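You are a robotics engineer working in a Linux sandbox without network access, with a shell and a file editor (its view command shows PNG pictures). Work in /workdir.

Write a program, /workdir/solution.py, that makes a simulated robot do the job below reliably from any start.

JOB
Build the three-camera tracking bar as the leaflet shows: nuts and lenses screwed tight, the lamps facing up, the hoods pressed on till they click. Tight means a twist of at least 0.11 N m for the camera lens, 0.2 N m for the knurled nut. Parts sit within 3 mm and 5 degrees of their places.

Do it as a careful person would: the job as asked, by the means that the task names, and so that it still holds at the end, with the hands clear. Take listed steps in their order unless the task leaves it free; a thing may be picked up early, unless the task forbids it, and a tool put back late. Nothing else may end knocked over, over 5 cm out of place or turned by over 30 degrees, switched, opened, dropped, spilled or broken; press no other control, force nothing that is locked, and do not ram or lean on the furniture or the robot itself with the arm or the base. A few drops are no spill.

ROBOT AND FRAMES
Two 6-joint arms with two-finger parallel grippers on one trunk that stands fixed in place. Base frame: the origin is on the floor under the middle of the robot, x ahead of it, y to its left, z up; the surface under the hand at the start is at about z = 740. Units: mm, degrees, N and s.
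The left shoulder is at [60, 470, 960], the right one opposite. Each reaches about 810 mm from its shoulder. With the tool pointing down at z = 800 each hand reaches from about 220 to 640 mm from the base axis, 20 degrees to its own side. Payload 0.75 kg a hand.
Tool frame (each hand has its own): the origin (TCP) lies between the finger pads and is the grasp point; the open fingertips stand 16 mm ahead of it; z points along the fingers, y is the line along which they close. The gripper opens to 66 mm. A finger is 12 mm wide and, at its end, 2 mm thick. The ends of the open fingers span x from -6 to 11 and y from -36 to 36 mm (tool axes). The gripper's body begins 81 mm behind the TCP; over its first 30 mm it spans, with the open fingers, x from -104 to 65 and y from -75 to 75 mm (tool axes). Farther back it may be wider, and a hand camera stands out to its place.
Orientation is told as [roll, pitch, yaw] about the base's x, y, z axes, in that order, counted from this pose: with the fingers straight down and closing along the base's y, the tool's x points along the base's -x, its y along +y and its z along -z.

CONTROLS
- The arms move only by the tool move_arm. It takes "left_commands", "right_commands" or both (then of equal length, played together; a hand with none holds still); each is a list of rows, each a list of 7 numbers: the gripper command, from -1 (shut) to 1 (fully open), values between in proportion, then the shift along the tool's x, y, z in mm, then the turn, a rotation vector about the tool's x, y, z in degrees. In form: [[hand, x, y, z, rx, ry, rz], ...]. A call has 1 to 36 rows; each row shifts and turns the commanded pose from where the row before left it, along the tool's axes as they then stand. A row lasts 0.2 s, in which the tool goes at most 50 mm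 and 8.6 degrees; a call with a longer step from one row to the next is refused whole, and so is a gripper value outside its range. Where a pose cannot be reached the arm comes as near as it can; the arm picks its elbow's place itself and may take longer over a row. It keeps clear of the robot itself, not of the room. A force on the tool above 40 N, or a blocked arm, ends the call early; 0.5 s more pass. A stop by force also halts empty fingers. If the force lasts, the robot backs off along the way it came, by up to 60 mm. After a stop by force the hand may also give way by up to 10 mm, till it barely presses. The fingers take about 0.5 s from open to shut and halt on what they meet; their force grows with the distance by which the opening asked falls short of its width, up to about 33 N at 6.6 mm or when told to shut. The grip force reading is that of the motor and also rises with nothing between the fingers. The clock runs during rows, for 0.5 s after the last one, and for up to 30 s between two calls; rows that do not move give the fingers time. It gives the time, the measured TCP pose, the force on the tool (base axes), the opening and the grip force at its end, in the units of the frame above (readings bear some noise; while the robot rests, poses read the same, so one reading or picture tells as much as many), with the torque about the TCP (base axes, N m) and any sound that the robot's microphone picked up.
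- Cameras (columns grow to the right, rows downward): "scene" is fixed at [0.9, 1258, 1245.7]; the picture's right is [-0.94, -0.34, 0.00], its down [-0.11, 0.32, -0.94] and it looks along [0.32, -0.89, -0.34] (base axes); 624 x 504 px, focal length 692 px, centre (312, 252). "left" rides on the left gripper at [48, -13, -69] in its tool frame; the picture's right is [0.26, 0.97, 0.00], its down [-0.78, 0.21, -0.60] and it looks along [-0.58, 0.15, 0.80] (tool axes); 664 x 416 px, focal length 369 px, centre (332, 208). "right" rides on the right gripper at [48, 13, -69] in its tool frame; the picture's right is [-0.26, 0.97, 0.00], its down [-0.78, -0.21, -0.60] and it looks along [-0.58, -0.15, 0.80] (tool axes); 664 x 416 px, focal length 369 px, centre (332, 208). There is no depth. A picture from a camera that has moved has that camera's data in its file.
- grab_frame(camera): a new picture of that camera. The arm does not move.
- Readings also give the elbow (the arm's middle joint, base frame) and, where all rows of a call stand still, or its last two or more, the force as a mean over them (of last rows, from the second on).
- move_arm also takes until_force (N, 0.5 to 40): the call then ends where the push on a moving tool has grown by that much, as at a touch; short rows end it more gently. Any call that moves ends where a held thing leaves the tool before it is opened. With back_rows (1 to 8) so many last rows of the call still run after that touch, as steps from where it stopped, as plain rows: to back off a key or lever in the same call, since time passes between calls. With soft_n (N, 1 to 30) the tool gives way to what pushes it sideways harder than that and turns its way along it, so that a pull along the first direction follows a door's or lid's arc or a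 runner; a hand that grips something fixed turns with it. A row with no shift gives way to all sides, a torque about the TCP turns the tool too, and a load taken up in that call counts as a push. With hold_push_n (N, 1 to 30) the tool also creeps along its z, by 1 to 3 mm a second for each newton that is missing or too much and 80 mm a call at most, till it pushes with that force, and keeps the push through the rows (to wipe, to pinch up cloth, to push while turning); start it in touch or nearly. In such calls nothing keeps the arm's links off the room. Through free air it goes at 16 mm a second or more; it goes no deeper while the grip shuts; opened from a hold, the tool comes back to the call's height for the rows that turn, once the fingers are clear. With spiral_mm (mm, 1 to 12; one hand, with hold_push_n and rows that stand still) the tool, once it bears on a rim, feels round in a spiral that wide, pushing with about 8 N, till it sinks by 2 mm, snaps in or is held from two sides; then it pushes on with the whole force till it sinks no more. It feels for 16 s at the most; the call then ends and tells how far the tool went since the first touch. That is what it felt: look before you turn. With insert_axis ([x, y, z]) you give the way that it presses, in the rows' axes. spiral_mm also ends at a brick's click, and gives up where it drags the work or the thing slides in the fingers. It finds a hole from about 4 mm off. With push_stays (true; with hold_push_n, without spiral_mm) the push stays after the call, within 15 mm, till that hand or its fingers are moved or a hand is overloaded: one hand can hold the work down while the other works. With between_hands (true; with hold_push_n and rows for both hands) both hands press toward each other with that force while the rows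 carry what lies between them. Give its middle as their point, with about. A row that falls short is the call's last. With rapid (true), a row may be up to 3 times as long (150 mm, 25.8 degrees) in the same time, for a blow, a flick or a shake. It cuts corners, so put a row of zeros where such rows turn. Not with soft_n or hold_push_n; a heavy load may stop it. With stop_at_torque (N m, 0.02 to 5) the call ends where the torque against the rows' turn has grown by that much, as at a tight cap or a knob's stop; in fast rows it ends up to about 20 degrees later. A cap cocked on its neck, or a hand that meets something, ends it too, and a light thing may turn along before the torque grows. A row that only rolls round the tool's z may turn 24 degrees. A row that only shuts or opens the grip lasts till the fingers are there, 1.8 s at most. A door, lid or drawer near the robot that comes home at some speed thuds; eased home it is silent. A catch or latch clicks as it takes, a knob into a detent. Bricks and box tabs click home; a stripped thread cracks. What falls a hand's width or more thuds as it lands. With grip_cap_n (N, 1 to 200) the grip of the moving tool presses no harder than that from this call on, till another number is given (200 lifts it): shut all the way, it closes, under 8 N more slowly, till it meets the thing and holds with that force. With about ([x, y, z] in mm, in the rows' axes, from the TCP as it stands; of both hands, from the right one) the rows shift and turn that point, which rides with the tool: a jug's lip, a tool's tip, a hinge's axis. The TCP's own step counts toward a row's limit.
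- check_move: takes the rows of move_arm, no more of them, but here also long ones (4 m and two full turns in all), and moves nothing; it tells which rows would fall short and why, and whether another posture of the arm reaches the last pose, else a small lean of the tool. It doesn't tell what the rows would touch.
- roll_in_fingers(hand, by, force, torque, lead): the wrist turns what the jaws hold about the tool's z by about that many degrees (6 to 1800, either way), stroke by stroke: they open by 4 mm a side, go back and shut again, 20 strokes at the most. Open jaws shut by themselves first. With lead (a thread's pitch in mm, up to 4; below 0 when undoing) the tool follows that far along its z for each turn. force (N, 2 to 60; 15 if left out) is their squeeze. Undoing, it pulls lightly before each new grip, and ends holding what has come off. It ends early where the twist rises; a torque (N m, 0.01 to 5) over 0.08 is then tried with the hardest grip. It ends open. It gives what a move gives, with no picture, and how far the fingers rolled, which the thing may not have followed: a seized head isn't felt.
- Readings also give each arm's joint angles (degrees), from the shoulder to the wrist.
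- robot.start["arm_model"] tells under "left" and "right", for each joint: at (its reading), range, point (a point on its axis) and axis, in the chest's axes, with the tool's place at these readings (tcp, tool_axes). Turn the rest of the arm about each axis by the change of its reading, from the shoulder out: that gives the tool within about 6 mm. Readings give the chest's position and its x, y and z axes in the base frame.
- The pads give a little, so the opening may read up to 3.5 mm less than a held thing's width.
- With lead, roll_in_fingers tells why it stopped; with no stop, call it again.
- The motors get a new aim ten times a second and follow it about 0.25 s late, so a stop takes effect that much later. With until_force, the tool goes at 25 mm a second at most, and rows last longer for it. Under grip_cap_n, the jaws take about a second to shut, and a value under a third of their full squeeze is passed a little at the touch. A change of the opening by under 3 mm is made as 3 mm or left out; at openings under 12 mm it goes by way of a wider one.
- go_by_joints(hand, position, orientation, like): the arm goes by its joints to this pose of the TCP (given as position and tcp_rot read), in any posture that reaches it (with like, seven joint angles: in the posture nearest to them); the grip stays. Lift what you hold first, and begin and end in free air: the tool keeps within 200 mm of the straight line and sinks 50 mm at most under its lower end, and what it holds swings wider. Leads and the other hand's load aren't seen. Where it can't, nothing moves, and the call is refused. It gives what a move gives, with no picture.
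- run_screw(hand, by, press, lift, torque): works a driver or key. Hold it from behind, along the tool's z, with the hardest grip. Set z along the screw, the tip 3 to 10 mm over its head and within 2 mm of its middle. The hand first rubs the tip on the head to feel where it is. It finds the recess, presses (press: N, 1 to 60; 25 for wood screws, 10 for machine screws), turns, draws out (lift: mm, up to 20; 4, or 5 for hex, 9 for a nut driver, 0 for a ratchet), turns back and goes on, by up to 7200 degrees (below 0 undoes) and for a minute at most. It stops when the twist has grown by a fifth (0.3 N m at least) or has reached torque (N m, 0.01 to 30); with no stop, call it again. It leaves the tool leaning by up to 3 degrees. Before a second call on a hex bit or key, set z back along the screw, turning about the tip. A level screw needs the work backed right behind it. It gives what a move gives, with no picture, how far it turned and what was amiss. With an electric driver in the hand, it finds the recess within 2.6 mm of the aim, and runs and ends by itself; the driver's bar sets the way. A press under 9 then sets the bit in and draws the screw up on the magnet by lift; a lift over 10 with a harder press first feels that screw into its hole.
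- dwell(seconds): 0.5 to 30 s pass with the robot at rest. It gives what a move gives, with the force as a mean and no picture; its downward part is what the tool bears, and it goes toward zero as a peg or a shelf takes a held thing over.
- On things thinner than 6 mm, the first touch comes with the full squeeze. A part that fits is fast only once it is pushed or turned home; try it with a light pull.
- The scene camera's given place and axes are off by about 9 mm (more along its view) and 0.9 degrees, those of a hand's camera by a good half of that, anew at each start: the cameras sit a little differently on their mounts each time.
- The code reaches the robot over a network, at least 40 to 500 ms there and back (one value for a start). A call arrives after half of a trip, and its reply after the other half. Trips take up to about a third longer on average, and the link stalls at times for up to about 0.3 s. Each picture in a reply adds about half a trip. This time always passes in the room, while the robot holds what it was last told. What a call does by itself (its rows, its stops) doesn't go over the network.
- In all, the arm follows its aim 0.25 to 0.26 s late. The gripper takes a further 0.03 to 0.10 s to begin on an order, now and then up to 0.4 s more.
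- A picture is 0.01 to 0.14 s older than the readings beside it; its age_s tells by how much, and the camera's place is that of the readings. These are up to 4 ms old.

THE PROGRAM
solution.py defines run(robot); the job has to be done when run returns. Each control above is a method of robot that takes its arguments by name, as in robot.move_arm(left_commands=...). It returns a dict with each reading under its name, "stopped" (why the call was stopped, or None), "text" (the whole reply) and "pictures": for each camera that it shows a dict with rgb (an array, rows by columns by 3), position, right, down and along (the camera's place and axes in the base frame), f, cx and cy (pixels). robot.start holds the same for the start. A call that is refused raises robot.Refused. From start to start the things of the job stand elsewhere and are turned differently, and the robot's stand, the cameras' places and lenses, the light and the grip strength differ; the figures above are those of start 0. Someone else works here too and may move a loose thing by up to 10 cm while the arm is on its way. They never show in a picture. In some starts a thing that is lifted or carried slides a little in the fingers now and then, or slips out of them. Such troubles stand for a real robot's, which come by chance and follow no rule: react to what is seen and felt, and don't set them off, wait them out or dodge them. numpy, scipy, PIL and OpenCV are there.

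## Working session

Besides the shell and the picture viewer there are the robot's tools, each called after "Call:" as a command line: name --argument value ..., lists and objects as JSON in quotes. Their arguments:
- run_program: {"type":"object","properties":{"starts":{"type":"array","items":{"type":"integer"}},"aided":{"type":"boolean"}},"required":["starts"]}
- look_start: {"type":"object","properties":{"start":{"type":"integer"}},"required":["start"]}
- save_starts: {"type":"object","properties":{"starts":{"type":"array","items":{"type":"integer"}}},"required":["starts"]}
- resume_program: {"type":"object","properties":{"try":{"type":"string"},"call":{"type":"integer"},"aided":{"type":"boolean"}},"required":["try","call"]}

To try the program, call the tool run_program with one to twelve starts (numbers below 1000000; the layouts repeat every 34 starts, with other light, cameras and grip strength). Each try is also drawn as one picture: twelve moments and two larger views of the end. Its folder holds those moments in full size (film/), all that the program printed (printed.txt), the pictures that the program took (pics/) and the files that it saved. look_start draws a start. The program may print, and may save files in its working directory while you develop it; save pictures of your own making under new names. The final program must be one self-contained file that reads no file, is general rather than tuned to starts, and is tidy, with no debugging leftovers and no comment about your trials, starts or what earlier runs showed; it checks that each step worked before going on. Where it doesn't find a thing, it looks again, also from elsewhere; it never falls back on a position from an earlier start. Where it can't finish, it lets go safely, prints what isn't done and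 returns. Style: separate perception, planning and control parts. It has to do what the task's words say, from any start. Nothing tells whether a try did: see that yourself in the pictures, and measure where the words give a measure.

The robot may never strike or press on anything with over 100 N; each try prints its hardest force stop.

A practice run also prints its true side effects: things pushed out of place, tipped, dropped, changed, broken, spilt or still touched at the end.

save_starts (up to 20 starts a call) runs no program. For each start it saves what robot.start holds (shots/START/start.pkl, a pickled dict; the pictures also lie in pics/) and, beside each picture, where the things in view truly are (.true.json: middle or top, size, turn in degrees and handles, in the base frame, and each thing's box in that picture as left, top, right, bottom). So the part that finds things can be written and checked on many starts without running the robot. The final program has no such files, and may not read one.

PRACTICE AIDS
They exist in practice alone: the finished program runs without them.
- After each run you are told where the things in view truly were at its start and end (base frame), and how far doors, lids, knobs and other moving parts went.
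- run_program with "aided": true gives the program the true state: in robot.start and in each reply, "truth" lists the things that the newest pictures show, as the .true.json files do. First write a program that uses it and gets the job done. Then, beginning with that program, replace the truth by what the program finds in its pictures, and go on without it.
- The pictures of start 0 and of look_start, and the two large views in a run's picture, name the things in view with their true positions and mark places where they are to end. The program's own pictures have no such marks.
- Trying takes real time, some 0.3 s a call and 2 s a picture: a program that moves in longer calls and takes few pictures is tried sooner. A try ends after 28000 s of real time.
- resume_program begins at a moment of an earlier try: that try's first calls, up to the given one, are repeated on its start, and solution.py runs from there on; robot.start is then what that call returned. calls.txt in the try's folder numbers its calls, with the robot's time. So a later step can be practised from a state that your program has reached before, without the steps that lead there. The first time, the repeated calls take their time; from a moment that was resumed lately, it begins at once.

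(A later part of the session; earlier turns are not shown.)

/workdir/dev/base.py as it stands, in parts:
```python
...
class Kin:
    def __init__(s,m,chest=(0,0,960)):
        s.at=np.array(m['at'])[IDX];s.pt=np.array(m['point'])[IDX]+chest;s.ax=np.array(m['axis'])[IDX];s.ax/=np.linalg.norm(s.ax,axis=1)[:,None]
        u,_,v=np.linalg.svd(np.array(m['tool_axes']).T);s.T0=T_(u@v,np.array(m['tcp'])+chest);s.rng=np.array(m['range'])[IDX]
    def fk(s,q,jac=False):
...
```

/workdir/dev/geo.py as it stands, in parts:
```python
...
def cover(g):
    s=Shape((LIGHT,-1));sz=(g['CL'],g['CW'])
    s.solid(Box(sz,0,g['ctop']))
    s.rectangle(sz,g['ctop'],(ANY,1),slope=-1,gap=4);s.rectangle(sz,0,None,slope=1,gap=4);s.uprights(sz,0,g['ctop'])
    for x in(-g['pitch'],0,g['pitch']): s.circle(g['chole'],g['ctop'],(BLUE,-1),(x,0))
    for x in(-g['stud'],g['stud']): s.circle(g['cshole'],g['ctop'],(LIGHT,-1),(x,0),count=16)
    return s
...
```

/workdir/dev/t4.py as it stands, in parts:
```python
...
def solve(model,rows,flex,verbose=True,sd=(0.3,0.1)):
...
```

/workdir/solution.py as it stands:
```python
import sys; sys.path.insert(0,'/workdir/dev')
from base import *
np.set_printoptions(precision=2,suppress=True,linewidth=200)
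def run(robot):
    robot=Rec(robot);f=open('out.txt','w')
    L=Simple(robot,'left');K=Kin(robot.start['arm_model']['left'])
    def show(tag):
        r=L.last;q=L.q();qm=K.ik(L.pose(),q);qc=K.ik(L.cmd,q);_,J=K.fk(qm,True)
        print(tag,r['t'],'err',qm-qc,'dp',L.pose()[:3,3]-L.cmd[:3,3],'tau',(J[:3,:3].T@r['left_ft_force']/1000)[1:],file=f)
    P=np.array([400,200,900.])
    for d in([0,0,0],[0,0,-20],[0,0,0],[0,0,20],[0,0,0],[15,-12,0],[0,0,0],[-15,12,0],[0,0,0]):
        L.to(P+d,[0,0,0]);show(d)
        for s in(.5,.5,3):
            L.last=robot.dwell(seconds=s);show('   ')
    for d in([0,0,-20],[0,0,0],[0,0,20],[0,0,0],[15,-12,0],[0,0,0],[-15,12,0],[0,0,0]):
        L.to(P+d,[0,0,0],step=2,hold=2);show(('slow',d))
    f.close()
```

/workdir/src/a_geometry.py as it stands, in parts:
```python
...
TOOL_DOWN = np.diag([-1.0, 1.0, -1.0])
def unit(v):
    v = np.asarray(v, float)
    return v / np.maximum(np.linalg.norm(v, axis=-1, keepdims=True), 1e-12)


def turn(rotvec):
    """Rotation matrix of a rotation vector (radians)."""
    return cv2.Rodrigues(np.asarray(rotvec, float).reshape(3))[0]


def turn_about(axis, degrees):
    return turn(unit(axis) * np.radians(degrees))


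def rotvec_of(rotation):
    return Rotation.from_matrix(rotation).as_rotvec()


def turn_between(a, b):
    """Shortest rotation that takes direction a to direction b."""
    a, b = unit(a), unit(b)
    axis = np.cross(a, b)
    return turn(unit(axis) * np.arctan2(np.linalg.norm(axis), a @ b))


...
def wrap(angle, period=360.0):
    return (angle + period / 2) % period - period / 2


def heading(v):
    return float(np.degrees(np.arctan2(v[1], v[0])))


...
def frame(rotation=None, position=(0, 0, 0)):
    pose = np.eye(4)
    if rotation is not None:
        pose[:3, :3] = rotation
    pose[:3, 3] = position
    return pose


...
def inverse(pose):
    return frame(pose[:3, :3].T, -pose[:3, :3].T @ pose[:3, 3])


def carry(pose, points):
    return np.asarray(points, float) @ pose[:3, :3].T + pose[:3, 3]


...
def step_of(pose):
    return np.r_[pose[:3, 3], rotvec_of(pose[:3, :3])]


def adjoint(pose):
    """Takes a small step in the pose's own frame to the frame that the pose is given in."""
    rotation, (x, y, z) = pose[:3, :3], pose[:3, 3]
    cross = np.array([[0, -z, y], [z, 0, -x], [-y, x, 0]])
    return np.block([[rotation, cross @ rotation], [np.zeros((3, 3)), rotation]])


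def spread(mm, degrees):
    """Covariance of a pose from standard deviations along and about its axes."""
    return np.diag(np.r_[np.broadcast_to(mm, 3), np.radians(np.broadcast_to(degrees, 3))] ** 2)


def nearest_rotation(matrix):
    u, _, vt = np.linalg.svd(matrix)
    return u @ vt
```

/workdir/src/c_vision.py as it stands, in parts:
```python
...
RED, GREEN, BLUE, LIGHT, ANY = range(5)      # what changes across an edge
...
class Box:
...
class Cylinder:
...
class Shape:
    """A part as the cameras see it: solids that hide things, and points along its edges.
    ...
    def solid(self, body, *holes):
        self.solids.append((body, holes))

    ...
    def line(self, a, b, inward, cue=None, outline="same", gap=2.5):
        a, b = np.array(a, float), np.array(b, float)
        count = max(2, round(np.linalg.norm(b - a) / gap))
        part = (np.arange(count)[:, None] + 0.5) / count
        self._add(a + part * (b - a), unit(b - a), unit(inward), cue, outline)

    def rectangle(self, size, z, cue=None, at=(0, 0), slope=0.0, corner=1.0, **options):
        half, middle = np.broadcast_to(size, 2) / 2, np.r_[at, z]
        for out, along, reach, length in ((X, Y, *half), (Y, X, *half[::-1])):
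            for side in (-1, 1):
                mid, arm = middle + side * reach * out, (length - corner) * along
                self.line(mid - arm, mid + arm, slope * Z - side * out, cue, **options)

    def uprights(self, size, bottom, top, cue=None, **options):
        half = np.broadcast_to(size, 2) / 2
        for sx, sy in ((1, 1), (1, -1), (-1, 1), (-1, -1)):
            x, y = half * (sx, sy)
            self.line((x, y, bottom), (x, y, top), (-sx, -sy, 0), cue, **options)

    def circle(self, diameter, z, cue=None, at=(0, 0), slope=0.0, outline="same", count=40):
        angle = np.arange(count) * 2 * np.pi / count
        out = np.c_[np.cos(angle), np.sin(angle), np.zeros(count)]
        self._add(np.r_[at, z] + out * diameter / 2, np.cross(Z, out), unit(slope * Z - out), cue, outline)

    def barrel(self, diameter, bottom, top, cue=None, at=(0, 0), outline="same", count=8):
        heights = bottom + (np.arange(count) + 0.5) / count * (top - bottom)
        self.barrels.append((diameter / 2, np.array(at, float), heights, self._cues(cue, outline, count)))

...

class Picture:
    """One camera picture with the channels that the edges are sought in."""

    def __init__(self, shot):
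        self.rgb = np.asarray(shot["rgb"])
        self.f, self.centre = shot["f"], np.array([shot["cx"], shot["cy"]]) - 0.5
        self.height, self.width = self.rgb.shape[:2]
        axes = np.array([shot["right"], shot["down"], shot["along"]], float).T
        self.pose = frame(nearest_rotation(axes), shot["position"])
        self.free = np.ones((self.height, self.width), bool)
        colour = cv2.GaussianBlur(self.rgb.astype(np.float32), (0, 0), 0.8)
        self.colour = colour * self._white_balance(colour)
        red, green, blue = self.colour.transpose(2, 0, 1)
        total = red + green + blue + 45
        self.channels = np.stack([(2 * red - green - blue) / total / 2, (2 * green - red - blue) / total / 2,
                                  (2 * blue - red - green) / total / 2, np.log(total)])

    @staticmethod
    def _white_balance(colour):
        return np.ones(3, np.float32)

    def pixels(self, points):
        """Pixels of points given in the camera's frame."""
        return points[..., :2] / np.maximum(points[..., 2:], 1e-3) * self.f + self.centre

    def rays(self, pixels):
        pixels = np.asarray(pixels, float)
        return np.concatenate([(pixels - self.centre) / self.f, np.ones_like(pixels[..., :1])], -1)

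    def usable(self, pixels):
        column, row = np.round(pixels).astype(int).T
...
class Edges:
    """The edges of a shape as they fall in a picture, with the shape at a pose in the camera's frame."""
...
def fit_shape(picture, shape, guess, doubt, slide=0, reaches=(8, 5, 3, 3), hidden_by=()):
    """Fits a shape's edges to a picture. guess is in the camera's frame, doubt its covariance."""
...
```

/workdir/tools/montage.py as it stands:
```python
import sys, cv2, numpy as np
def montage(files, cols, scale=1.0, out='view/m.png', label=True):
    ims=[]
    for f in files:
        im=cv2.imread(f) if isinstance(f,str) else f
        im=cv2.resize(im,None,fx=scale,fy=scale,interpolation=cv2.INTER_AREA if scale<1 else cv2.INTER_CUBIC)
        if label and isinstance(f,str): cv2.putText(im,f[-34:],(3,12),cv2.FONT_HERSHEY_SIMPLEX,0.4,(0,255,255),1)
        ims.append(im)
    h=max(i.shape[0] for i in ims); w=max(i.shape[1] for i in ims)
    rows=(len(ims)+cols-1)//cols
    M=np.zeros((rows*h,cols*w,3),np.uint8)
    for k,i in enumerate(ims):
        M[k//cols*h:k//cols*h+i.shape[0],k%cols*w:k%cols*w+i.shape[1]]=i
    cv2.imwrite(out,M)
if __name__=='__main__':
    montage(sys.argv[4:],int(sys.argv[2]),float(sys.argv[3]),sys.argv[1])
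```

```bash
cd /workdir; cat runs/009_start1/out.txt
```

```text
[0, 0, 0] 1.4 err [ 0.26 -0.5  -0.4  -0.17  0.38  0.33] dp [ 0.2 -2.   5.7] tau [-1.   -0.86]
    2.5 err [ 0.26 -0.36 -0.41 -0.17  0.25  0.32] dp [ 0.5 -2.2  4.7] tau [-1.31 -0.86]
    3.6 err [ 0.24 -0.37 -0.36 -0.17  0.21  0.3 ] dp [ 0.5 -2.   4.5] tau [-0.61 -0.59]
    7.2 err [ 0.17 -0.32 -0.31 -0.1   0.19  0.21] dp [ 0.5 -1.6  3.9] tau [-0.65 -0.18]
[0, 0, -20] 8.0 err [ 0.14 -0.51 -0.69 -0.09  0.62  0.18] dp [ 1.5 -2.2  7.1] tau [-1.21 -0.88]
    9.0 err [ 0.19 -0.42 -0.58 -0.17  0.48  0.27] dp [ 1.2 -2.1  5.9] tau [-0.9  -0.67]
    10.1 err [ 0.17 -0.43 -0.53 -0.17  0.44  0.25] dp [ 1.2 -1.9  5.7] tau [-0.78 -0.81]
    13.7 err [ 0.15 -0.31 -0.55 -0.19  0.48  0.23] dp [ 1.2 -1.6  4.9] tau [-1.19 -0.78]
[0, 0, 0] 14.5 err [ 0.13  0.99  0.28 -0.16 -0.01  0.19] dp [-2.4  1.3 -8.8] tau [1.59 0.78]
    15.6 err [ 0.12  0.88  0.28 -0.22  0.02  0.21] dp [-2.2  1.5 -8. ] tau [1.88 0.92]
    16.7 err [ 0.09  0.84  0.28 -0.14  0.    0.14] dp [-2.1  1.4 -7.7] tau [1.51 0.59]
    20.3 err [ 0.07  0.81  0.14 -0.12  0.03  0.12] dp [-1.5  1.  -6.8] tau [1.65 0.53]
[0, 0, 20] 21.1 err [ 0.07  0.79  0.58 -0.14 -0.25  0.12] dp [-2.3  1.7 -8.8] tau [1.4  0.52]
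    22.2 err [ 0.07  0.84  0.35 -0.15  0.08  0.12] dp [-2.2  1.7 -8. ] tau [1.67 0.5 ]
    23.3 err [ 0.07  0.75  0.41 -0.14 -0.04  0.11] dp [-2.1  1.6 -7.7] tau [1.63 0.98]
    26.9 err [ 0.07  0.69  0.35 -0.12 -0.06  0.1 ] dp [-1.8  1.3 -6.9] tau [ 1.13 -0.53]
[0, 0, 0] 27.6 err [ 0.05 -0.6  -0.2  -0.15  0.14  0.11] dp [ 1.  -0.7  5.5] tau [-1.33 -0.95]
    28.7 err [ 0.06 -0.59 -0.09 -0.15  0.02  0.12] dp [ 0.8 -0.6  4.9] tau [-1.51 -1.09]
    29.8 err [ 0.06 -0.6  -0.03 -0.15 -0.03  0.12] dp [ 0.7 -0.5  4.7] tau [-0.98 -0.5 ]
    33.4 err [ 0.05 -0.58  0.1  -0.17 -0.04  0.12] dp [0.2 0.  3.9] tau [-1.14 -0.58]
[15, -12, 0] 34.2 err [ 0.06 -0.56  0.79 -0.15 -0.24  0.11] dp [-2.2  1.8  0.6] tau [0.58 2.42]
    35.3 err [ 0.09 -0.37  0.52 -0.15 -0.17  0.15] dp [-1.6  1.   0.4] tau [0.59 2.46]
    36.4 err [ 0.05 -0.38  0.51 -0.07 -0.21  0.07] dp [-1.4  0.9  0.5] tau [0.13 2.16]
    40.0 err [ 0.08 -0.36  0.46 -0.13 -0.26  0.13] dp [-1.1  0.6  0.6] tau [0.48 2.1 ]
[0, 0, 0] 40.8 err [ 0.1   1.18 -0.69 -0.15  0.13  0.16] dp [ 1.5 -1.5 -5.7] tau [ 0.08 -2.4 ]
    41.9 err [ 0.1   1.08 -0.5  -0.15  0.05  0.16] dp [ 1.  -1.1 -5.8] tau [-0.22 -2.6 ]
    43.0 err [ 0.1   1.06 -0.52 -0.15  0.08  0.16] dp [ 1.  -1.1 -5.6] tau [ 0.17 -2.33]
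    46.5 err [ 0.1   1.   -0.48 -0.15  0.11  0.16] dp [ 0.8 -1.  -5.3] tau [ 0.23 -2.05]
[-15, 12, 0] 47.4 err [ 0.06  1.05 -0.48 -0.14 -0.09  0.12] dp [ 1.5 -1.2 -5.4] tau [ 0.14 -2.45]
    48.4 err [ 0.02  0.91 -0.28 -0.07 -0.07  0.05] dp [ 0.7 -0.5 -5.3] tau [ 0.32 -2.26]
    49.5 err [ 0.03  0.9  -0.26 -0.07 -0.08  0.06] dp [ 0.6 -0.5 -5.3] tau [ 0.12 -2.15]
    53.1 err [ 0.03  0.83 -0.2  -0.07 -0.07  0.06] dp [ 0.4 -0.3 -5.1] tau [-0.02 -2.31]
[0, 0, 0] 53.9 err [ 0.03 -0.72  0.8  -0.07 -0.16  0.05] dp [-2.5  2.   1.6] tau [0.43 2.34]
    55.0 err [ 0.01 -0.58  0.53 -0.07 -0.04  0.04] dp [-1.7  1.5  1.8] tau [0.67 2.84]
    56.1 err [ 0.03 -0.62  0.58 -0.14 -0.12  0.09] dp [-1.6  1.5  1.9] tau [0.37 2.46]
    59.7 err [ 0.02 -0.55  0.45 -0.14 -0.06  0.18] dp [-1.2  1.3  2. ] tau [0.37 1.84]
('slow', [0, 0, -20]) 62.7 err [ 0.01 -0.59 -0.18 -0.07  0.05  0.13] dp [ 1.4 -0.9  5.3] tau [-1.28 -1.05]
('slow', [0, 0, 0]) 65.7 err [-0.    0.82  0.59 -0.07 -0.21  0.12] dp [-2.6  2.4 -9. ] tau [1.84 1.08]
('slow', [0, 0, 20]) 68.7 err [ 0.08  0.85  0.58 -0.15 -0.16  0.23] dp [-2.6  1.9 -9.2] tau [1.91 1.03]
('slow', [0, 0, 0]) 71.7 err [ 0.05 -0.32 -0.41 -0.15  0.07  0.21] dp [ 1.9 -1.4  4.4] tau [-1.63 -1.33]
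('slow', [15, -12, 0]) 74.7 err [ 0.03 -0.45  0.56 -0.07 -0.19  0.15] dp [-1.5  1.2  0.8] tau [0.97 3.03]
('slow', [0, 0, 0]) 77.7 err [ 0.04  0.87 -0.29 -0.15  0.05  0.21] dp [ 0.5 -0.2 -5.2] tau [-0.27 -2.83]
('slow', [-15, 12, 0]) 80.7 err [ 0.03  0.84 -0.42 -0.07  0.14  0.16] dp [ 0.8 -0.6 -4.1] tau [ 0.18 -2.27]
('slow', [0, 0, 0]) 83.7 err [ 0.01 -0.6   0.7  -0.07 -0.18  0.13] dp [-2.   1.8  1.2] tau [0.34 2.46]
```

```bash
cd /workdir; python - <<'E'
import cv2,glob,sys
sys.path.insert(0,'tools')
from montage import montage
montage([cv2.imread(f'shots/{s}/pics/000_{c}.png') for s in range(0,36) for c in (['left'] if s%2 else ['right'])],6,0.42,'view/m.png')
E
```

```text
(no output)
```

View /workdir/view/m.png

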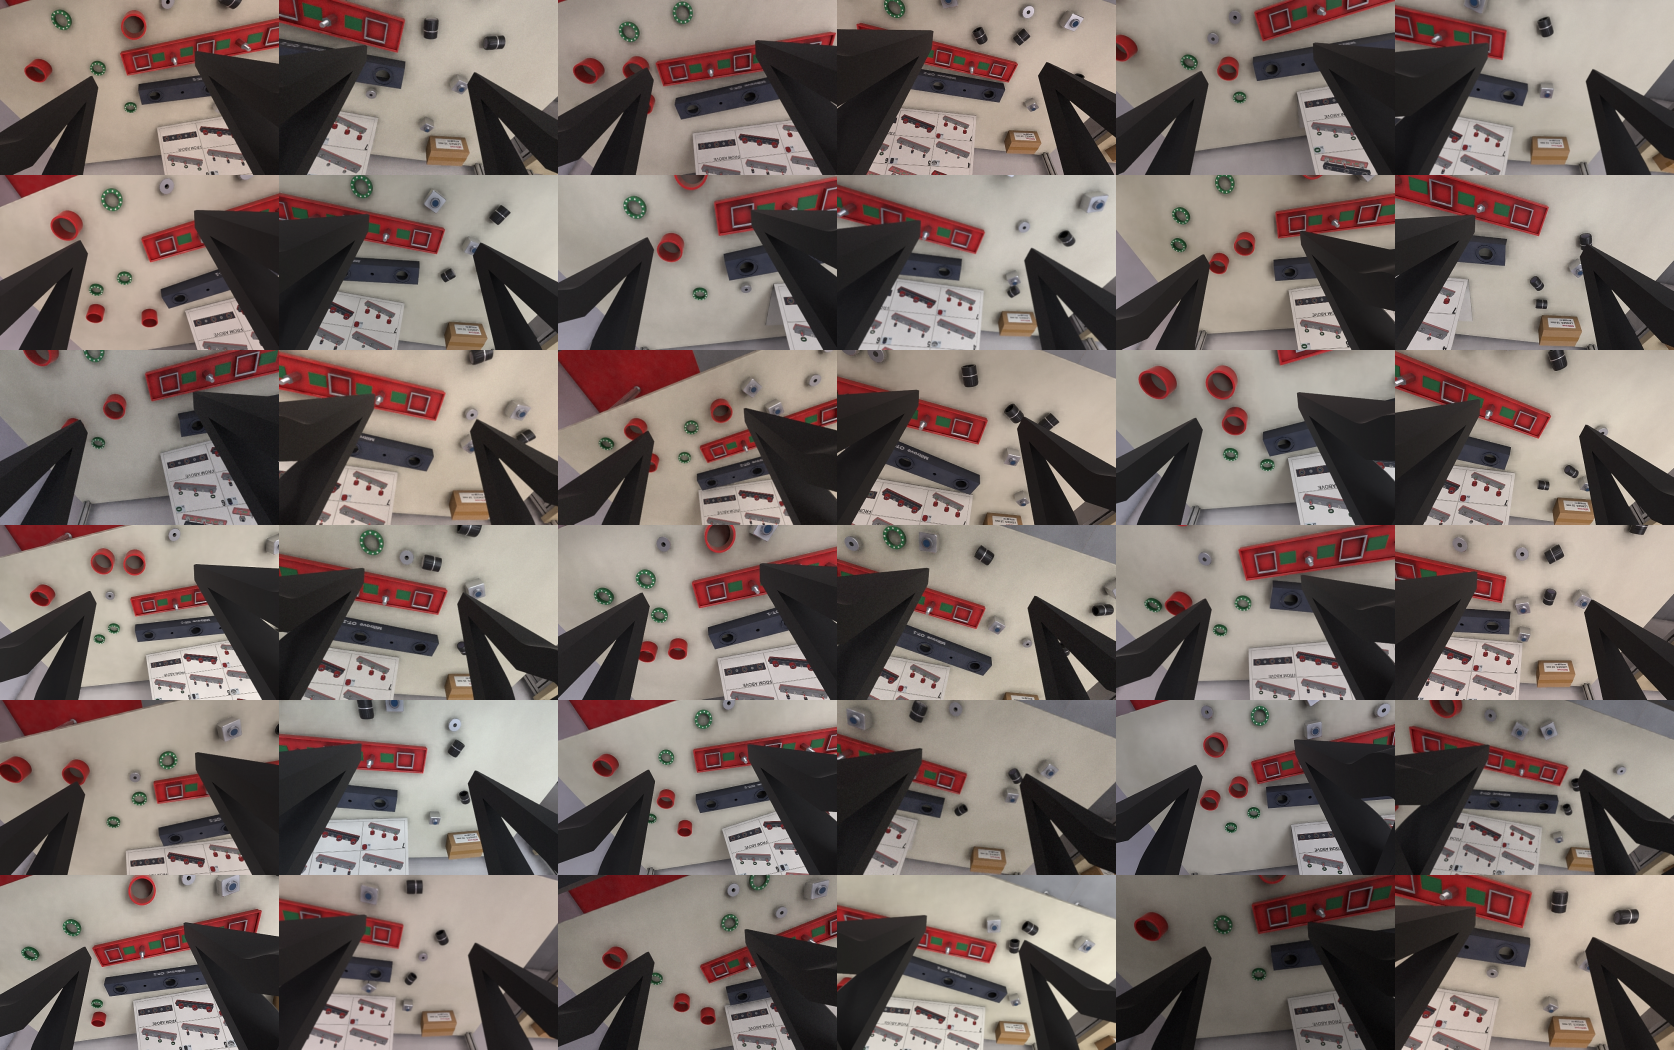

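```bash
cd /workdir; python - <<'E'
import pickle,numpy as np
log=pickle.load(open('runs/006_start1/log.pkl','rb'))
for n,k,r in log:
    if n=='grab_frame':
        print({a:b for a,b in r.items() if a not in('pictures','truth')}); print({a:b for a,b in r['pictures'][k['camera']].items() if a!='rgb'}); print(r.get('truth')[:2]); break
for n,k,r in log:
    if n=='move_arm':
        print(r['text']); break
E
cat start0/pics/000_left.json; cat runs/006_start1/solution.py; tail -5 runs/006_start1/calls.txt
```

```text
{'stopped': None, 'text': 'taken', 'taken': ''}
{'position': array([ 255.9,  179.2, 1017.9]), 'right': array([0.2709, 0.9613, 0.0495]), 'down': array([ 0.7265, -0.2379,  0.6446]), 'along': array([ 0.6315, -0.1386, -0.7629]), 'f': 368.8, 'cx': 332.0, 'cy': 208.0, 'age_s': 0.034}
[{'name': 'tracker chassis', 'centre': [430.0, -24.0, 770.0], 'size': [420.0, 68.0, 60.0], 'yaw': -91.0, 'tilt': 0, 'foot_top_z': [740.0, 800.0]}, {'name': 'tracker cover', 'centre': [533.0, 4.0, 758.0], 'size': [410.0, 58.0, 36.0], 'yaw': 93.0, 'tilt': 0, 'foot_top_z': [740.0, 776.0]}]
t: 2.8
left_position: [366.6, 200.7, 998.4]
left_tcp_rot: [1.0, 0.9, -0.2]
left_ft_force: [-2.4, 3.2, -1.7]
left_moment: [-0.08, 0.0, -0.01]
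left_opening: 66.1
left_finger_force: 0.0
left_joint angles: [41.4, 11.1, 0.0, 87.5, -0.1, 82.7, 41.1]
left_elbow: [147.1, 393.0, 1243.0]
right_position: [302.4, -396.3, 997.6]
right_tcp_rot: [0.5, 0.0, 0.1]
right_ft_force: [5.0, 2.0, 1.8]
right_moment: [-0.05, 0.06, -0.07]
right_opening: 66.1
right_finger_force: 0.0
right_joint angles: [16.5, -18.7, 0.0, 121.4, 0.5, 77.2, 16.3]
right_elbow: [21.9, -481.1, 1263.0]
right joints allow a turn about the tool's z of: [160.0, -190.0]
chest position: [-0.1, 0.0, 959.9]
chest axes: [[1.0, 0.0, 0.0], [0.0, 1.0, 0.0], [0.0, 0.0, 1.0]]
{"position": [342.4, 218.6, 1072.2], "right": [-0.2543, 0.967, 0.017], "down": [0.7859, 0.1963, 0.5864], "along": [0.5637, 0.1625, -0.8098], "f": 368.8, "cx": 332.0, "cy": 208.0, "age_s": 0.116}import sys; sys.path.insert(0,'/workdir/dev')
from base import *
def run(robot):
    robot=Rec(robot)
    rng=np.random.default_rng(int(abs(robot.start['left_position'][0])*10))
    try:
        A={h:Simple(robot,h) for h in('left','right')}
        ch=np.array([t for t in robot.start['truth'] if t['name']=='tracker chassis'][0]['centre'])
        A['right'].to([300,-400,1000],[0,0,0])
        for h,s in(('left',1),('right',-1)):
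            a=A[h];K=Kin(robot.start['arm_model'][h]);n=0
            while n<20:
                p=ch+[rng.uniform(-140,30),s*rng.uniform(-20,260),rng.uniform(85,200)]
                az=np.degrees(np.arctan2(p[1]-s*470,p[0]-60))
                ang=[rng.uniform(-15,15),rng.uniform(-30,15),rng.uniform(-50,50)+az/2]
                if n%2: ang[:2]=0,0
                T=T_(rpy(ang),p)
                w=p-200*T[:3,2]-[60,s*470,960]
                if np.linalg.norm(w)>595: continue
                eye=p+T[:3,:3]@[48,-13*s,-69];d=T[:3,:3]@[-.4,.15*s,.9];hit=eye+d*(750-eye[2])/d[2]
                if abs(hit[0]-ch[0])>50 or abs(hit[1]-ch[1])>190: continue
                a.go(T,hold=2);robot.grab_frame(camera=h);n+=1
                if n%5==0:
                    q=K.ik(T,a.q());a.go(K.fk(q+rng.choice([-1,1],6)*[3,1.5,1.5,4,4,4]));a.go(T,hold=2);robot.grab_frame(camera=h)
            a.to([300,s*400,900],[0,0,0])
            for g in(0.7,0.2,-0.3,-1,1):
                a.go(a.cmd,g=g,hold=4);robot.grab_frame(camera=h)
            a.to([300,s*400,1000],[0,0,0])
    finally: robot.save()
125 144.1 s move_arm
126 144.2 s grab_frame
127 146.2 s move_arm
128 146.3 s grab_frame
129 147.8 s move_arm
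```

```bash
cd /workdir; cat > src/b_kinematics.py <<'E'
from a_geometry import *
# ======================================================================================
# Kinematics
# ======================================================================================

WRIST_TO_TCP = 200.0


class Chain:
    """The six joints of one arm, as the robot describes them. Angles are in radians."""

    def __init__(self, model, chest):
        self.listed = [i for i, axis in enumerate(model["axis"]) if np.any(axis)]
        self.home = self.angles(model["at"])
        self.low, self.high = np.radians(model["range"])[self.listed].T
        self.points = carry(chest, np.array(model["point"])[self.listed])
        self.axes = unit(np.array(model["axis"])[self.listed] @ chest[:3, :3].T)
        self.tool = chest @ frame(nearest_rotation(np.array(model["tool_axes"]).T), model["tcp"])
        self.shoulder = self.points[1]

    def angles(self, readings):
        return np.radians(readings)[self.listed]

    def pose_and_jacobian(self, joints):
        rotation, position = np.eye(3), np.zeros(3)
        axes, points = np.empty((2, 6, 3))
        for i, angle in enumerate(joints - self.home):
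            axes[i], points[i] = rotation @ self.axes[i], rotation @ self.points[i] + position
            rotation = rotation @ turn(self.axes[i] * angle)
            position = points[i] - rotation @ self.points[i]
        pose = frame(rotation, position) @ self.tool
        return pose, np.vstack([np.cross(axes, pose[:3, 3] - points).T, axes.T])

    def pose(self, joints):
        return self.pose_and_jacobian(joints)[0]

    def nearest(self, pose, joints):
        """The joint angles that come nearest to a pose, sought from the given ones, and the miss in mm."""
        scale = np.repeat([1.0, WRIST_TO_TCP], 3)
        for _ in range(25):
            now, jacobian = self.pose_and_jacobian(joints)
            miss = scale * np.r_[pose[:3, 3] - now[:3, 3], rotvec_of(pose[:3, :3] @ now[:3, :3].T)]
            if np.linalg.norm(miss) < 0.01:
                break
            jacobian *= scale[:, None]
            step = np.linalg.solve(jacobian.T @ jacobian + 4 * np.eye(6), jacobian.T @ miss)
            joints = joints + step / max(1.0, np.abs(step).max() / 0.4)
        return joints, np.linalg.norm(miss)

    def stretch(self, pose):
        """How far the wrist is from the shoulder with the tool at this pose."""
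        return float(np.linalg.norm(pose[:3, 3] - WRIST_TO_TCP * pose[:3, 2] - self.shoulder))

    def posture(self, pose):
        """Joint angles for a pose with the elbow up and the wrist bent down, or None."""
        wrist = pose[:3, 3] - WRIST_TO_TCP * pose[:3, 2] - self.shoulder
        joints = np.radians([0.0, 10.0, 80.0, 0.0, 80.0, 0.0])
        joints[0] = np.radians(heading(wrist)) * self.axes[0, 2]
        now, jacobian = self.pose_and_jacobian(joints)
        twist = turn_between(now[:3, 2], pose[:3, 2]) @ now[:3, 0]
        joints[5] = (np.arctan2(np.cross(twist, pose[:3, 0]) @ pose[:3, 2], twist @ pose[:3, 0])
                     * np.sign(jacobian[3:, 5] @ now[:3, 2]))
        joints, miss = self.nearest(pose, joints)
        joints[5] = wrap(joints[5], 2 * np.pi)
        return joints if miss < 0.1 and joints[4] > np.radians(12) and self.allows(joints) else None

    def allows(self, joints, margin=np.radians(9)):
        return bool(np.all(joints > self.low + margin) and np.all(joints < self.high - margin))


def orientation(roll, pitch, yaw):
    """The tool's axes for angles as the robot tells them."""
    return Rotation.from_euler("xyz", (roll, pitch, yaw), degrees=True).as_matrix() @ TOOL_DOWN


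def hand_axes(yaw, lean=0.0):
    """Tool axes with the hand camera facing along yaw, and the fingers leaning that way by lean."""
    return turn_about(Z, yaw) @ turn_about(Y, -lean) @ TOOL_DOWN
E
python - <<'E'
import sys;sys.path[:0]=['src']
from b_kinematics import *
import pickle,time
d=pickle.load(open('shots/0/start.pkl','rb'))
np.set_printoptions(precision=1,suppress=True)
for h,s in(('left',1),('right',-1)):
    c=Chain(d['arm_model'][h],frame(np.array(d['chest axes']).T,d['chest position']))
    t=time.time()
    for p,y,l in[([370,0,780],0,0),([370,0,780],90,0),([370,0,780],-90,0),([370,0,780],180,0),([260,s*500,760],0,0),([260,s*500,760],0,-30),([260,s*500,760],0,50),([700,s*200,760],-s*20,45),([400,s*300,760],90,45),([400,s*300,760],90,-40)]:
        T=frame(hand_axes(y,l),p);q=c.posture(T);print(h,p,y,l,round(c.stretch(T)),None if q is None else np.degrees(q))
    print(time.time()-t)
E
```

```text
left [370, 0, 780] 0 0 563 [56.6 55.4 54.4  0.  70.2 56.5]
left [370, 0, 780] 90 0 563 [ 56.6  55.4  54.5   0.   70.1 146.5]
left [370, 0, 780] -90 0 563 [ 56.6  55.4  54.4  -0.   70.3 -33.4]
left [370, 0, 780] 180 0 563 [  56.6   55.4   54.5   -0.    70.1 -123.4]
left [260, 500, 760] 0 0 202 [ -8.5   9.9 152.2  -0.   17.9  -8.5]
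left [260, 500, 760] 0 -30 303 [ -5.7  24.8 131.3  -3.5  53.9  -2.9]
left [260, 500, 760] 0 50 90 None
left [700, 200, 760] -20 45 557 None
left [400, 300, 760] 90 45 465 [ 42.5  46.5  91.1 -32.1  78.4 149.5]
left [400, 300, 760] 90 -40 346 [  7.   32.2 121.6  67.2  43.8  39.2]
0.016803503036499023
right [370, 0, 780] 0 0 563 [56.6 55.4 54.4  0.  70.2 56.5]
right [370, 0, 780] 90 0 563 [ 56.6  55.4  54.3  -0.   70.3 -33.4]
right [370, 0, 780] -90 0 563 [ 56.6  55.4  54.5   0.   70.1 146.5]
right [370, 0, 780] 180 0 563 [  56.6   55.4   54.4   -0.    70.2 -123.4]
right [260, -500, 760] 0 0 202 [ -8.5   9.9 152.2  -0.   17.9  -8.6]
right [260, -500, 760] 0 -30 303 [ -5.7  24.8 131.3  -3.5  53.9  -2.9]
right [260, -500, 760] 0 50 90 None
right [700, -200, 760] 20 45 557 None
right [400, -300, 760] 90 45 346 [   4.9   34.2  121.5   71.4   48.  -146.5]
right [400, -300, 760] 90 -40 455 [ 41.3  43.9  93.9 -30.3  73.7 -31.8]
0.01551055908203125
```

```bash
cd /workdir; python - <<'E'
import re
s=open('src/c_vision.py').read()
old=s[s.index('class Picture:'):s.index('    def pixels(self, points):')]
new='''class Picture:
    """One picture of a hand camera, in colours relative to the table's, and the camera's true pose."""

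    def __init__(self, shot, table_colour, pose):
        self.f, self.centre = shot["f"], np.array([shot["cx"], shot["cy"]]) - 0.5
        self.height, self.width = shot["rgb"].shape[:2]
        self.pose = pose
        self.free = np.ones((self.height, self.width), bool)
        self.colour = cv2.GaussianBlur(np.float32(shot["rgb"] / table_colour), (0, 0), 0.8)
        red, green, blue = self.colour.transpose(2, 0, 1)
        total = red + green + blue + 0.25
        self.channels = np.stack([(2 * red - green - blue) / total / 2, (2 * green - red - blue) / total / 2,
                                  (2 * blue - red - green) / total / 2, np.log(total)])

    def on_plane(self, pixels, z):
        """Where the rays through these pixels meet a level plane."""
        rays = self.rays(pixels) @ self.pose[:3, :3].T
        return self.pose[:3, 3] + rays * (z - self.pose[2, 3]) / np.minimum(rays[..., 2:], -1e-3)

    def pixels_of(self, points):
        return self.pixels(carry(inverse(self.pose), points))

'''
s=s.replace(old,new)
s=s.replace('''class Picture:''','''def table_colour(rgb):
    """The colour of the bare table, which is the largest light, nearly grey area in a picture."""
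    pixels = np.asarray(rgb, float)[::4, ::4].reshape(-1, 3)
    high, low = pixels.max(1), pixels.min(1)
    pale = pixels[high - low < 0.4 * high]
    return np.median(pale[pale.sum(1) > 0.7 * np.percentile(pale.sum(1), 95)], axis=0)


def camera_pose(shot):
    return frame(nearest_rotation(np.array([shot["right"], shot["down"], shot["along"]], float).T), shot["position"])


class Picture:''')
open('src/c_vision.py','w').write(s)
E
cat > src/d_parts.py <<'E'
from c_vision import *
# ======================================================================================
# Perception: the parts' looks and measures (mm; a part's origin is the middle of its foot)
# ======================================================================================

TABLE = 740.0
STATIONS = (-160.0, 0.0, 160.0)          # pockets, along the chassis
STUDS = (-80.0, 80.0)
BOARDS = (-116.0, -44.0, 44.0, 116.0)    # green circuit boards


def chassis_shape():
    shape = Shape((RED, 1))
    shape.solid(Box((420, 68), 0, 4))
    shape.solid(Box((420, 68), 0, 13.2), Box((412, 60), -1, 99))
    shape.rectangle((420, 68), 13.2, slope=-1, gap=4)
    shape.rectangle((420, 68), 0, slope=1, gap=4)
    for x in STATIONS:
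        shape.solid(Box(41.9, 0, 14.9, (x, 0)), Box(34.2, -1, 99, (x, 0)))
        shape.solid(Box(41.9, 0, 16.6, (x, 0)), Box(37.5, -1, 99, (x, 0)))
        shape.rectangle(41.9, 16.6, (RED, -1), (x, 0), outline=None)
        shape.rectangle(34.2, 14.9, (RED, 1), (x, 0))
    for x in BOARDS:
        shape.rectangle((32, 24), 8.6, (GREEN, 1), (x, 0))
    for x in STUDS:
        shape.solid(Cylinder(15, 0, 38, (x, 0)))
        shape.solid(Cylinder(8.3, 0, 59, (x, 0)))
    return shape


def cover_shape():
    shape = Shape((LIGHT, -1))
    shape.solid(Box((410, 58), 0, 32.8))
    shape.rectangle((410, 58), 32.8, (ANY, 1), slope=-1, gap=4)
    shape.rectangle((410, 58), 0, slope=1, gap=4)
    shape.uprights((410, 58), 0, 32.8)
    for x in STATIONS:
        shape.circle(30.4, 32.8, (BLUE, -1), (x, 0))
    for x in STUDS:
        shape.circle(8.5, 32.8, (LIGHT, -1), (x, 0), count=16)
    return shape


def camera_shape():
    shape = Shape((ANY, 1))
    shape.solid(Box(34, 0, 28.2))
    shape.solid(Cylinder(19.7, 0, 35.5))
    shape.rectangle(34, 28.2, (ANY, 1), corner=3, slope=-1)
    shape.circle(12.6, 37, (BLUE, 1), outline=(BLUE, 1))
    shape.circle(19.7, 35.5, (ANY, 1), count=24)
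    return shape


def nut_shape():
    shape = Shape((ANY, 1))
    shape.solid(Cylinder(27, 0, 12.7))
    shape.circle(27, 12.7, (ANY, 1), slope=-1)
    shape.circle(8.5, 12.7, (LIGHT, -1), count=20)
    shape.barrel(27, 1, 11.7, count=5)
    return shape


def lens_shape():
    shape = Shape((LIGHT, -1))
    shape.solid(Cylinder(26, 0.7, 32.8))
    shape.circle(26, 0.7, slope=1)
    shape.circle(26, 32.8, slope=-1)
    shape.barrel(26, 1, 12.7)
    shape.barrel(26.7, 16.8, 31)
    shape.circle(26.3, 13.7, (LIGHT, 1), slope=100, outline=None)
    shape.circle(26.3, 15.8, (LIGHT, 1), slope=-100, outline=None)
    return shape


def tube_shape(cue, outer, inner, height):
    shape = Shape((cue, 1))
    shape.solid(Cylinder(outer, 0, height), Cylinder(inner, -1, 99))
    shape.circle(outer, height, slope=-1, count=60)
    shape.circle(outer, 0, slope=1, count=60)
    shape.barrel(outer, 0, height)
    shape.circle(inner, height, (LIGHT, -1), outline=(cue, -1), count=48)
    return shape


def fingers_shape(opening):
    """The finger tips' outline in the tool frame."""
    shape = Shape((LIGHT, -1))
    for side in (-1, 1):
        far, near = (np.array([x, side * opening / 2, 17.2]) for x in (-0.8, 9.1))
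        outer = near + side * 2.17 * Y
        shape.line(far + 0.7 * X, near - 0.7 * X, (0, side, -1), (LIGHT, -1), gap=0.7)
        shape.line(far - Z / 2, far + 40 * np.array([-0.362, side * 0.1, -1]), (1, side, 0), (LIGHT, -1), gap=1.5)
        shape.line(outer - Z / 2, outer + 30 * np.array([0.195, side * 0.428, -1]), (-1, -side * 0.2, -0.3),
                   (LIGHT, -1), gap=1.5)
    return shape


FINGER_HULLS = (np.array([(-0.8, 0, 17.2), (9.1, 0, 17.2), (9.1, 2.2, 17.2), (-0.8, 2.2, 17.2),
                          (-22.5, 6, -43), (20.8, 4, -43), (20.8, 28, -43), (-22.5, 28, -43)]),
                np.array([(x, y, z) for x, z in ((19, -36), (27, -48), (27, -60), (-22, -60), (-22, -36))
                          for y in (4, 40)]))


def finger_mask(picture, mount, opening, margin=5):
    """The pixels that the hand's own fingers cover."""
    mask = np.zeros((picture.height, picture.width), np.uint8)
    for side in (-1, 1):
        for hull in FINGER_HULLS:
            corners = carry(inverse(mount), (hull + opening / 2 * Y) * (1, side, 1))
            corners[:, 2] = np.maximum(corners[:, 2], 2)
            cv2.fillConvexPoly(mask, cv2.convexHull(picture.pixels(corners).round().astype(np.int32)), 1)
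    return cv2.dilate(mask, cv2.getStructuringElement(cv2.MORPH_ELLIPSE, (2 * margin + 1,) * 2)) > 0
E
cat > dev/dv.py <<'E'
import sys; sys.path[:0]=['/workdir/src','/workdir/dev','/workdir/tools']
from b_kinematics import *
from d_parts import *
import pickle,time
from montage import montage
np.set_printoptions(precision=2,suppress=True,linewidth=200)
def canvas(pic,s=1,gamma=.7): return cv2.resize((255*(pic.colour[...,::-1]*.72).clip(0,1)**gamma).astype('uint8'),None,fx=s,fy=s,interpolation=cv2.INTER_CUBIC)
def draw(im,pic,shape,pose,s=1,col=(255,255,0),hidden_by=()):
    e=Edges(pic,shape,pose,hidden_by)
    for p in e.pixels: cv2.circle(im,tuple(np.round(((p+.5)*s-.5)*16).astype(int)),12,col,-1,cv2.LINE_AA,4)
def truepose(t):
    R=turn_about(Z,t['yaw'])
    if t['tilt']==90: R=R@turn_about(Y,90); return frame(R,np.array(t['centre'])-17*R[:,2])
    return frame(R,[*t['centre'][:2],t['foot_top_z'][0]])
def reading(r,h): return frame(orientation(*r[h+'_tcp_rot']),r[h+'_position'])
def rawshots(run):
    log=pickle.load(open(run+'/log.pkl','rb'));out=[];last=None
    for n,k,r in log:
        if n in('start','move_arm','dwell','roll_in_fingers','go_by_joints'): last=r
        if n=='grab_frame': out.append((k['camera'],r['pictures'][k['camera']],last,r.get('truth')))
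    return log,out
def plain(shot): return Picture(shot,table_colour(shot['rgb']),camera_pose(shot))
E
cat > dev/u1.py <<'E'
from dv import *
ims=[]
for s,h in((4,'left'),(1,'right')):
    log,S=rawshots(f'runs/006_start{s}');SS=[x for x in S if x[0]==h][24:]
    _,shot,last,_=SS[4];pic=plain(shot);nom=inverse(reading(last,h))@pic.pose
    g=inverse(nom);A=adjoint(nom)
    f=fit_shape(pic,fingers_shape(last[h+'_opening']),g,A@spread([3,3,7],.3)@A.T,0,(60,40,25,12,6,3,3));print(f.support,step_of(g@inverse(f.pose)))
    for _,shot,last,_ in SS:
        pic=plain(shot);m=finger_mask(pic,inverse(f.pose),last[h+'_opening']);im=canvas(pic,1,.5);im[m&~ndimage.binary_erosion(m)]=(0,0,255);ims.append(im)
montage(ims,3,.8,'view/m.png')
E
python dev/u1.py
```

```text
1.0 [  0.9    5.82 -16.34   0.    -0.    -0.  ]
0.8988744925456312 [ 6.2 -0.2  8.9 -0.   0.   0. ]
```

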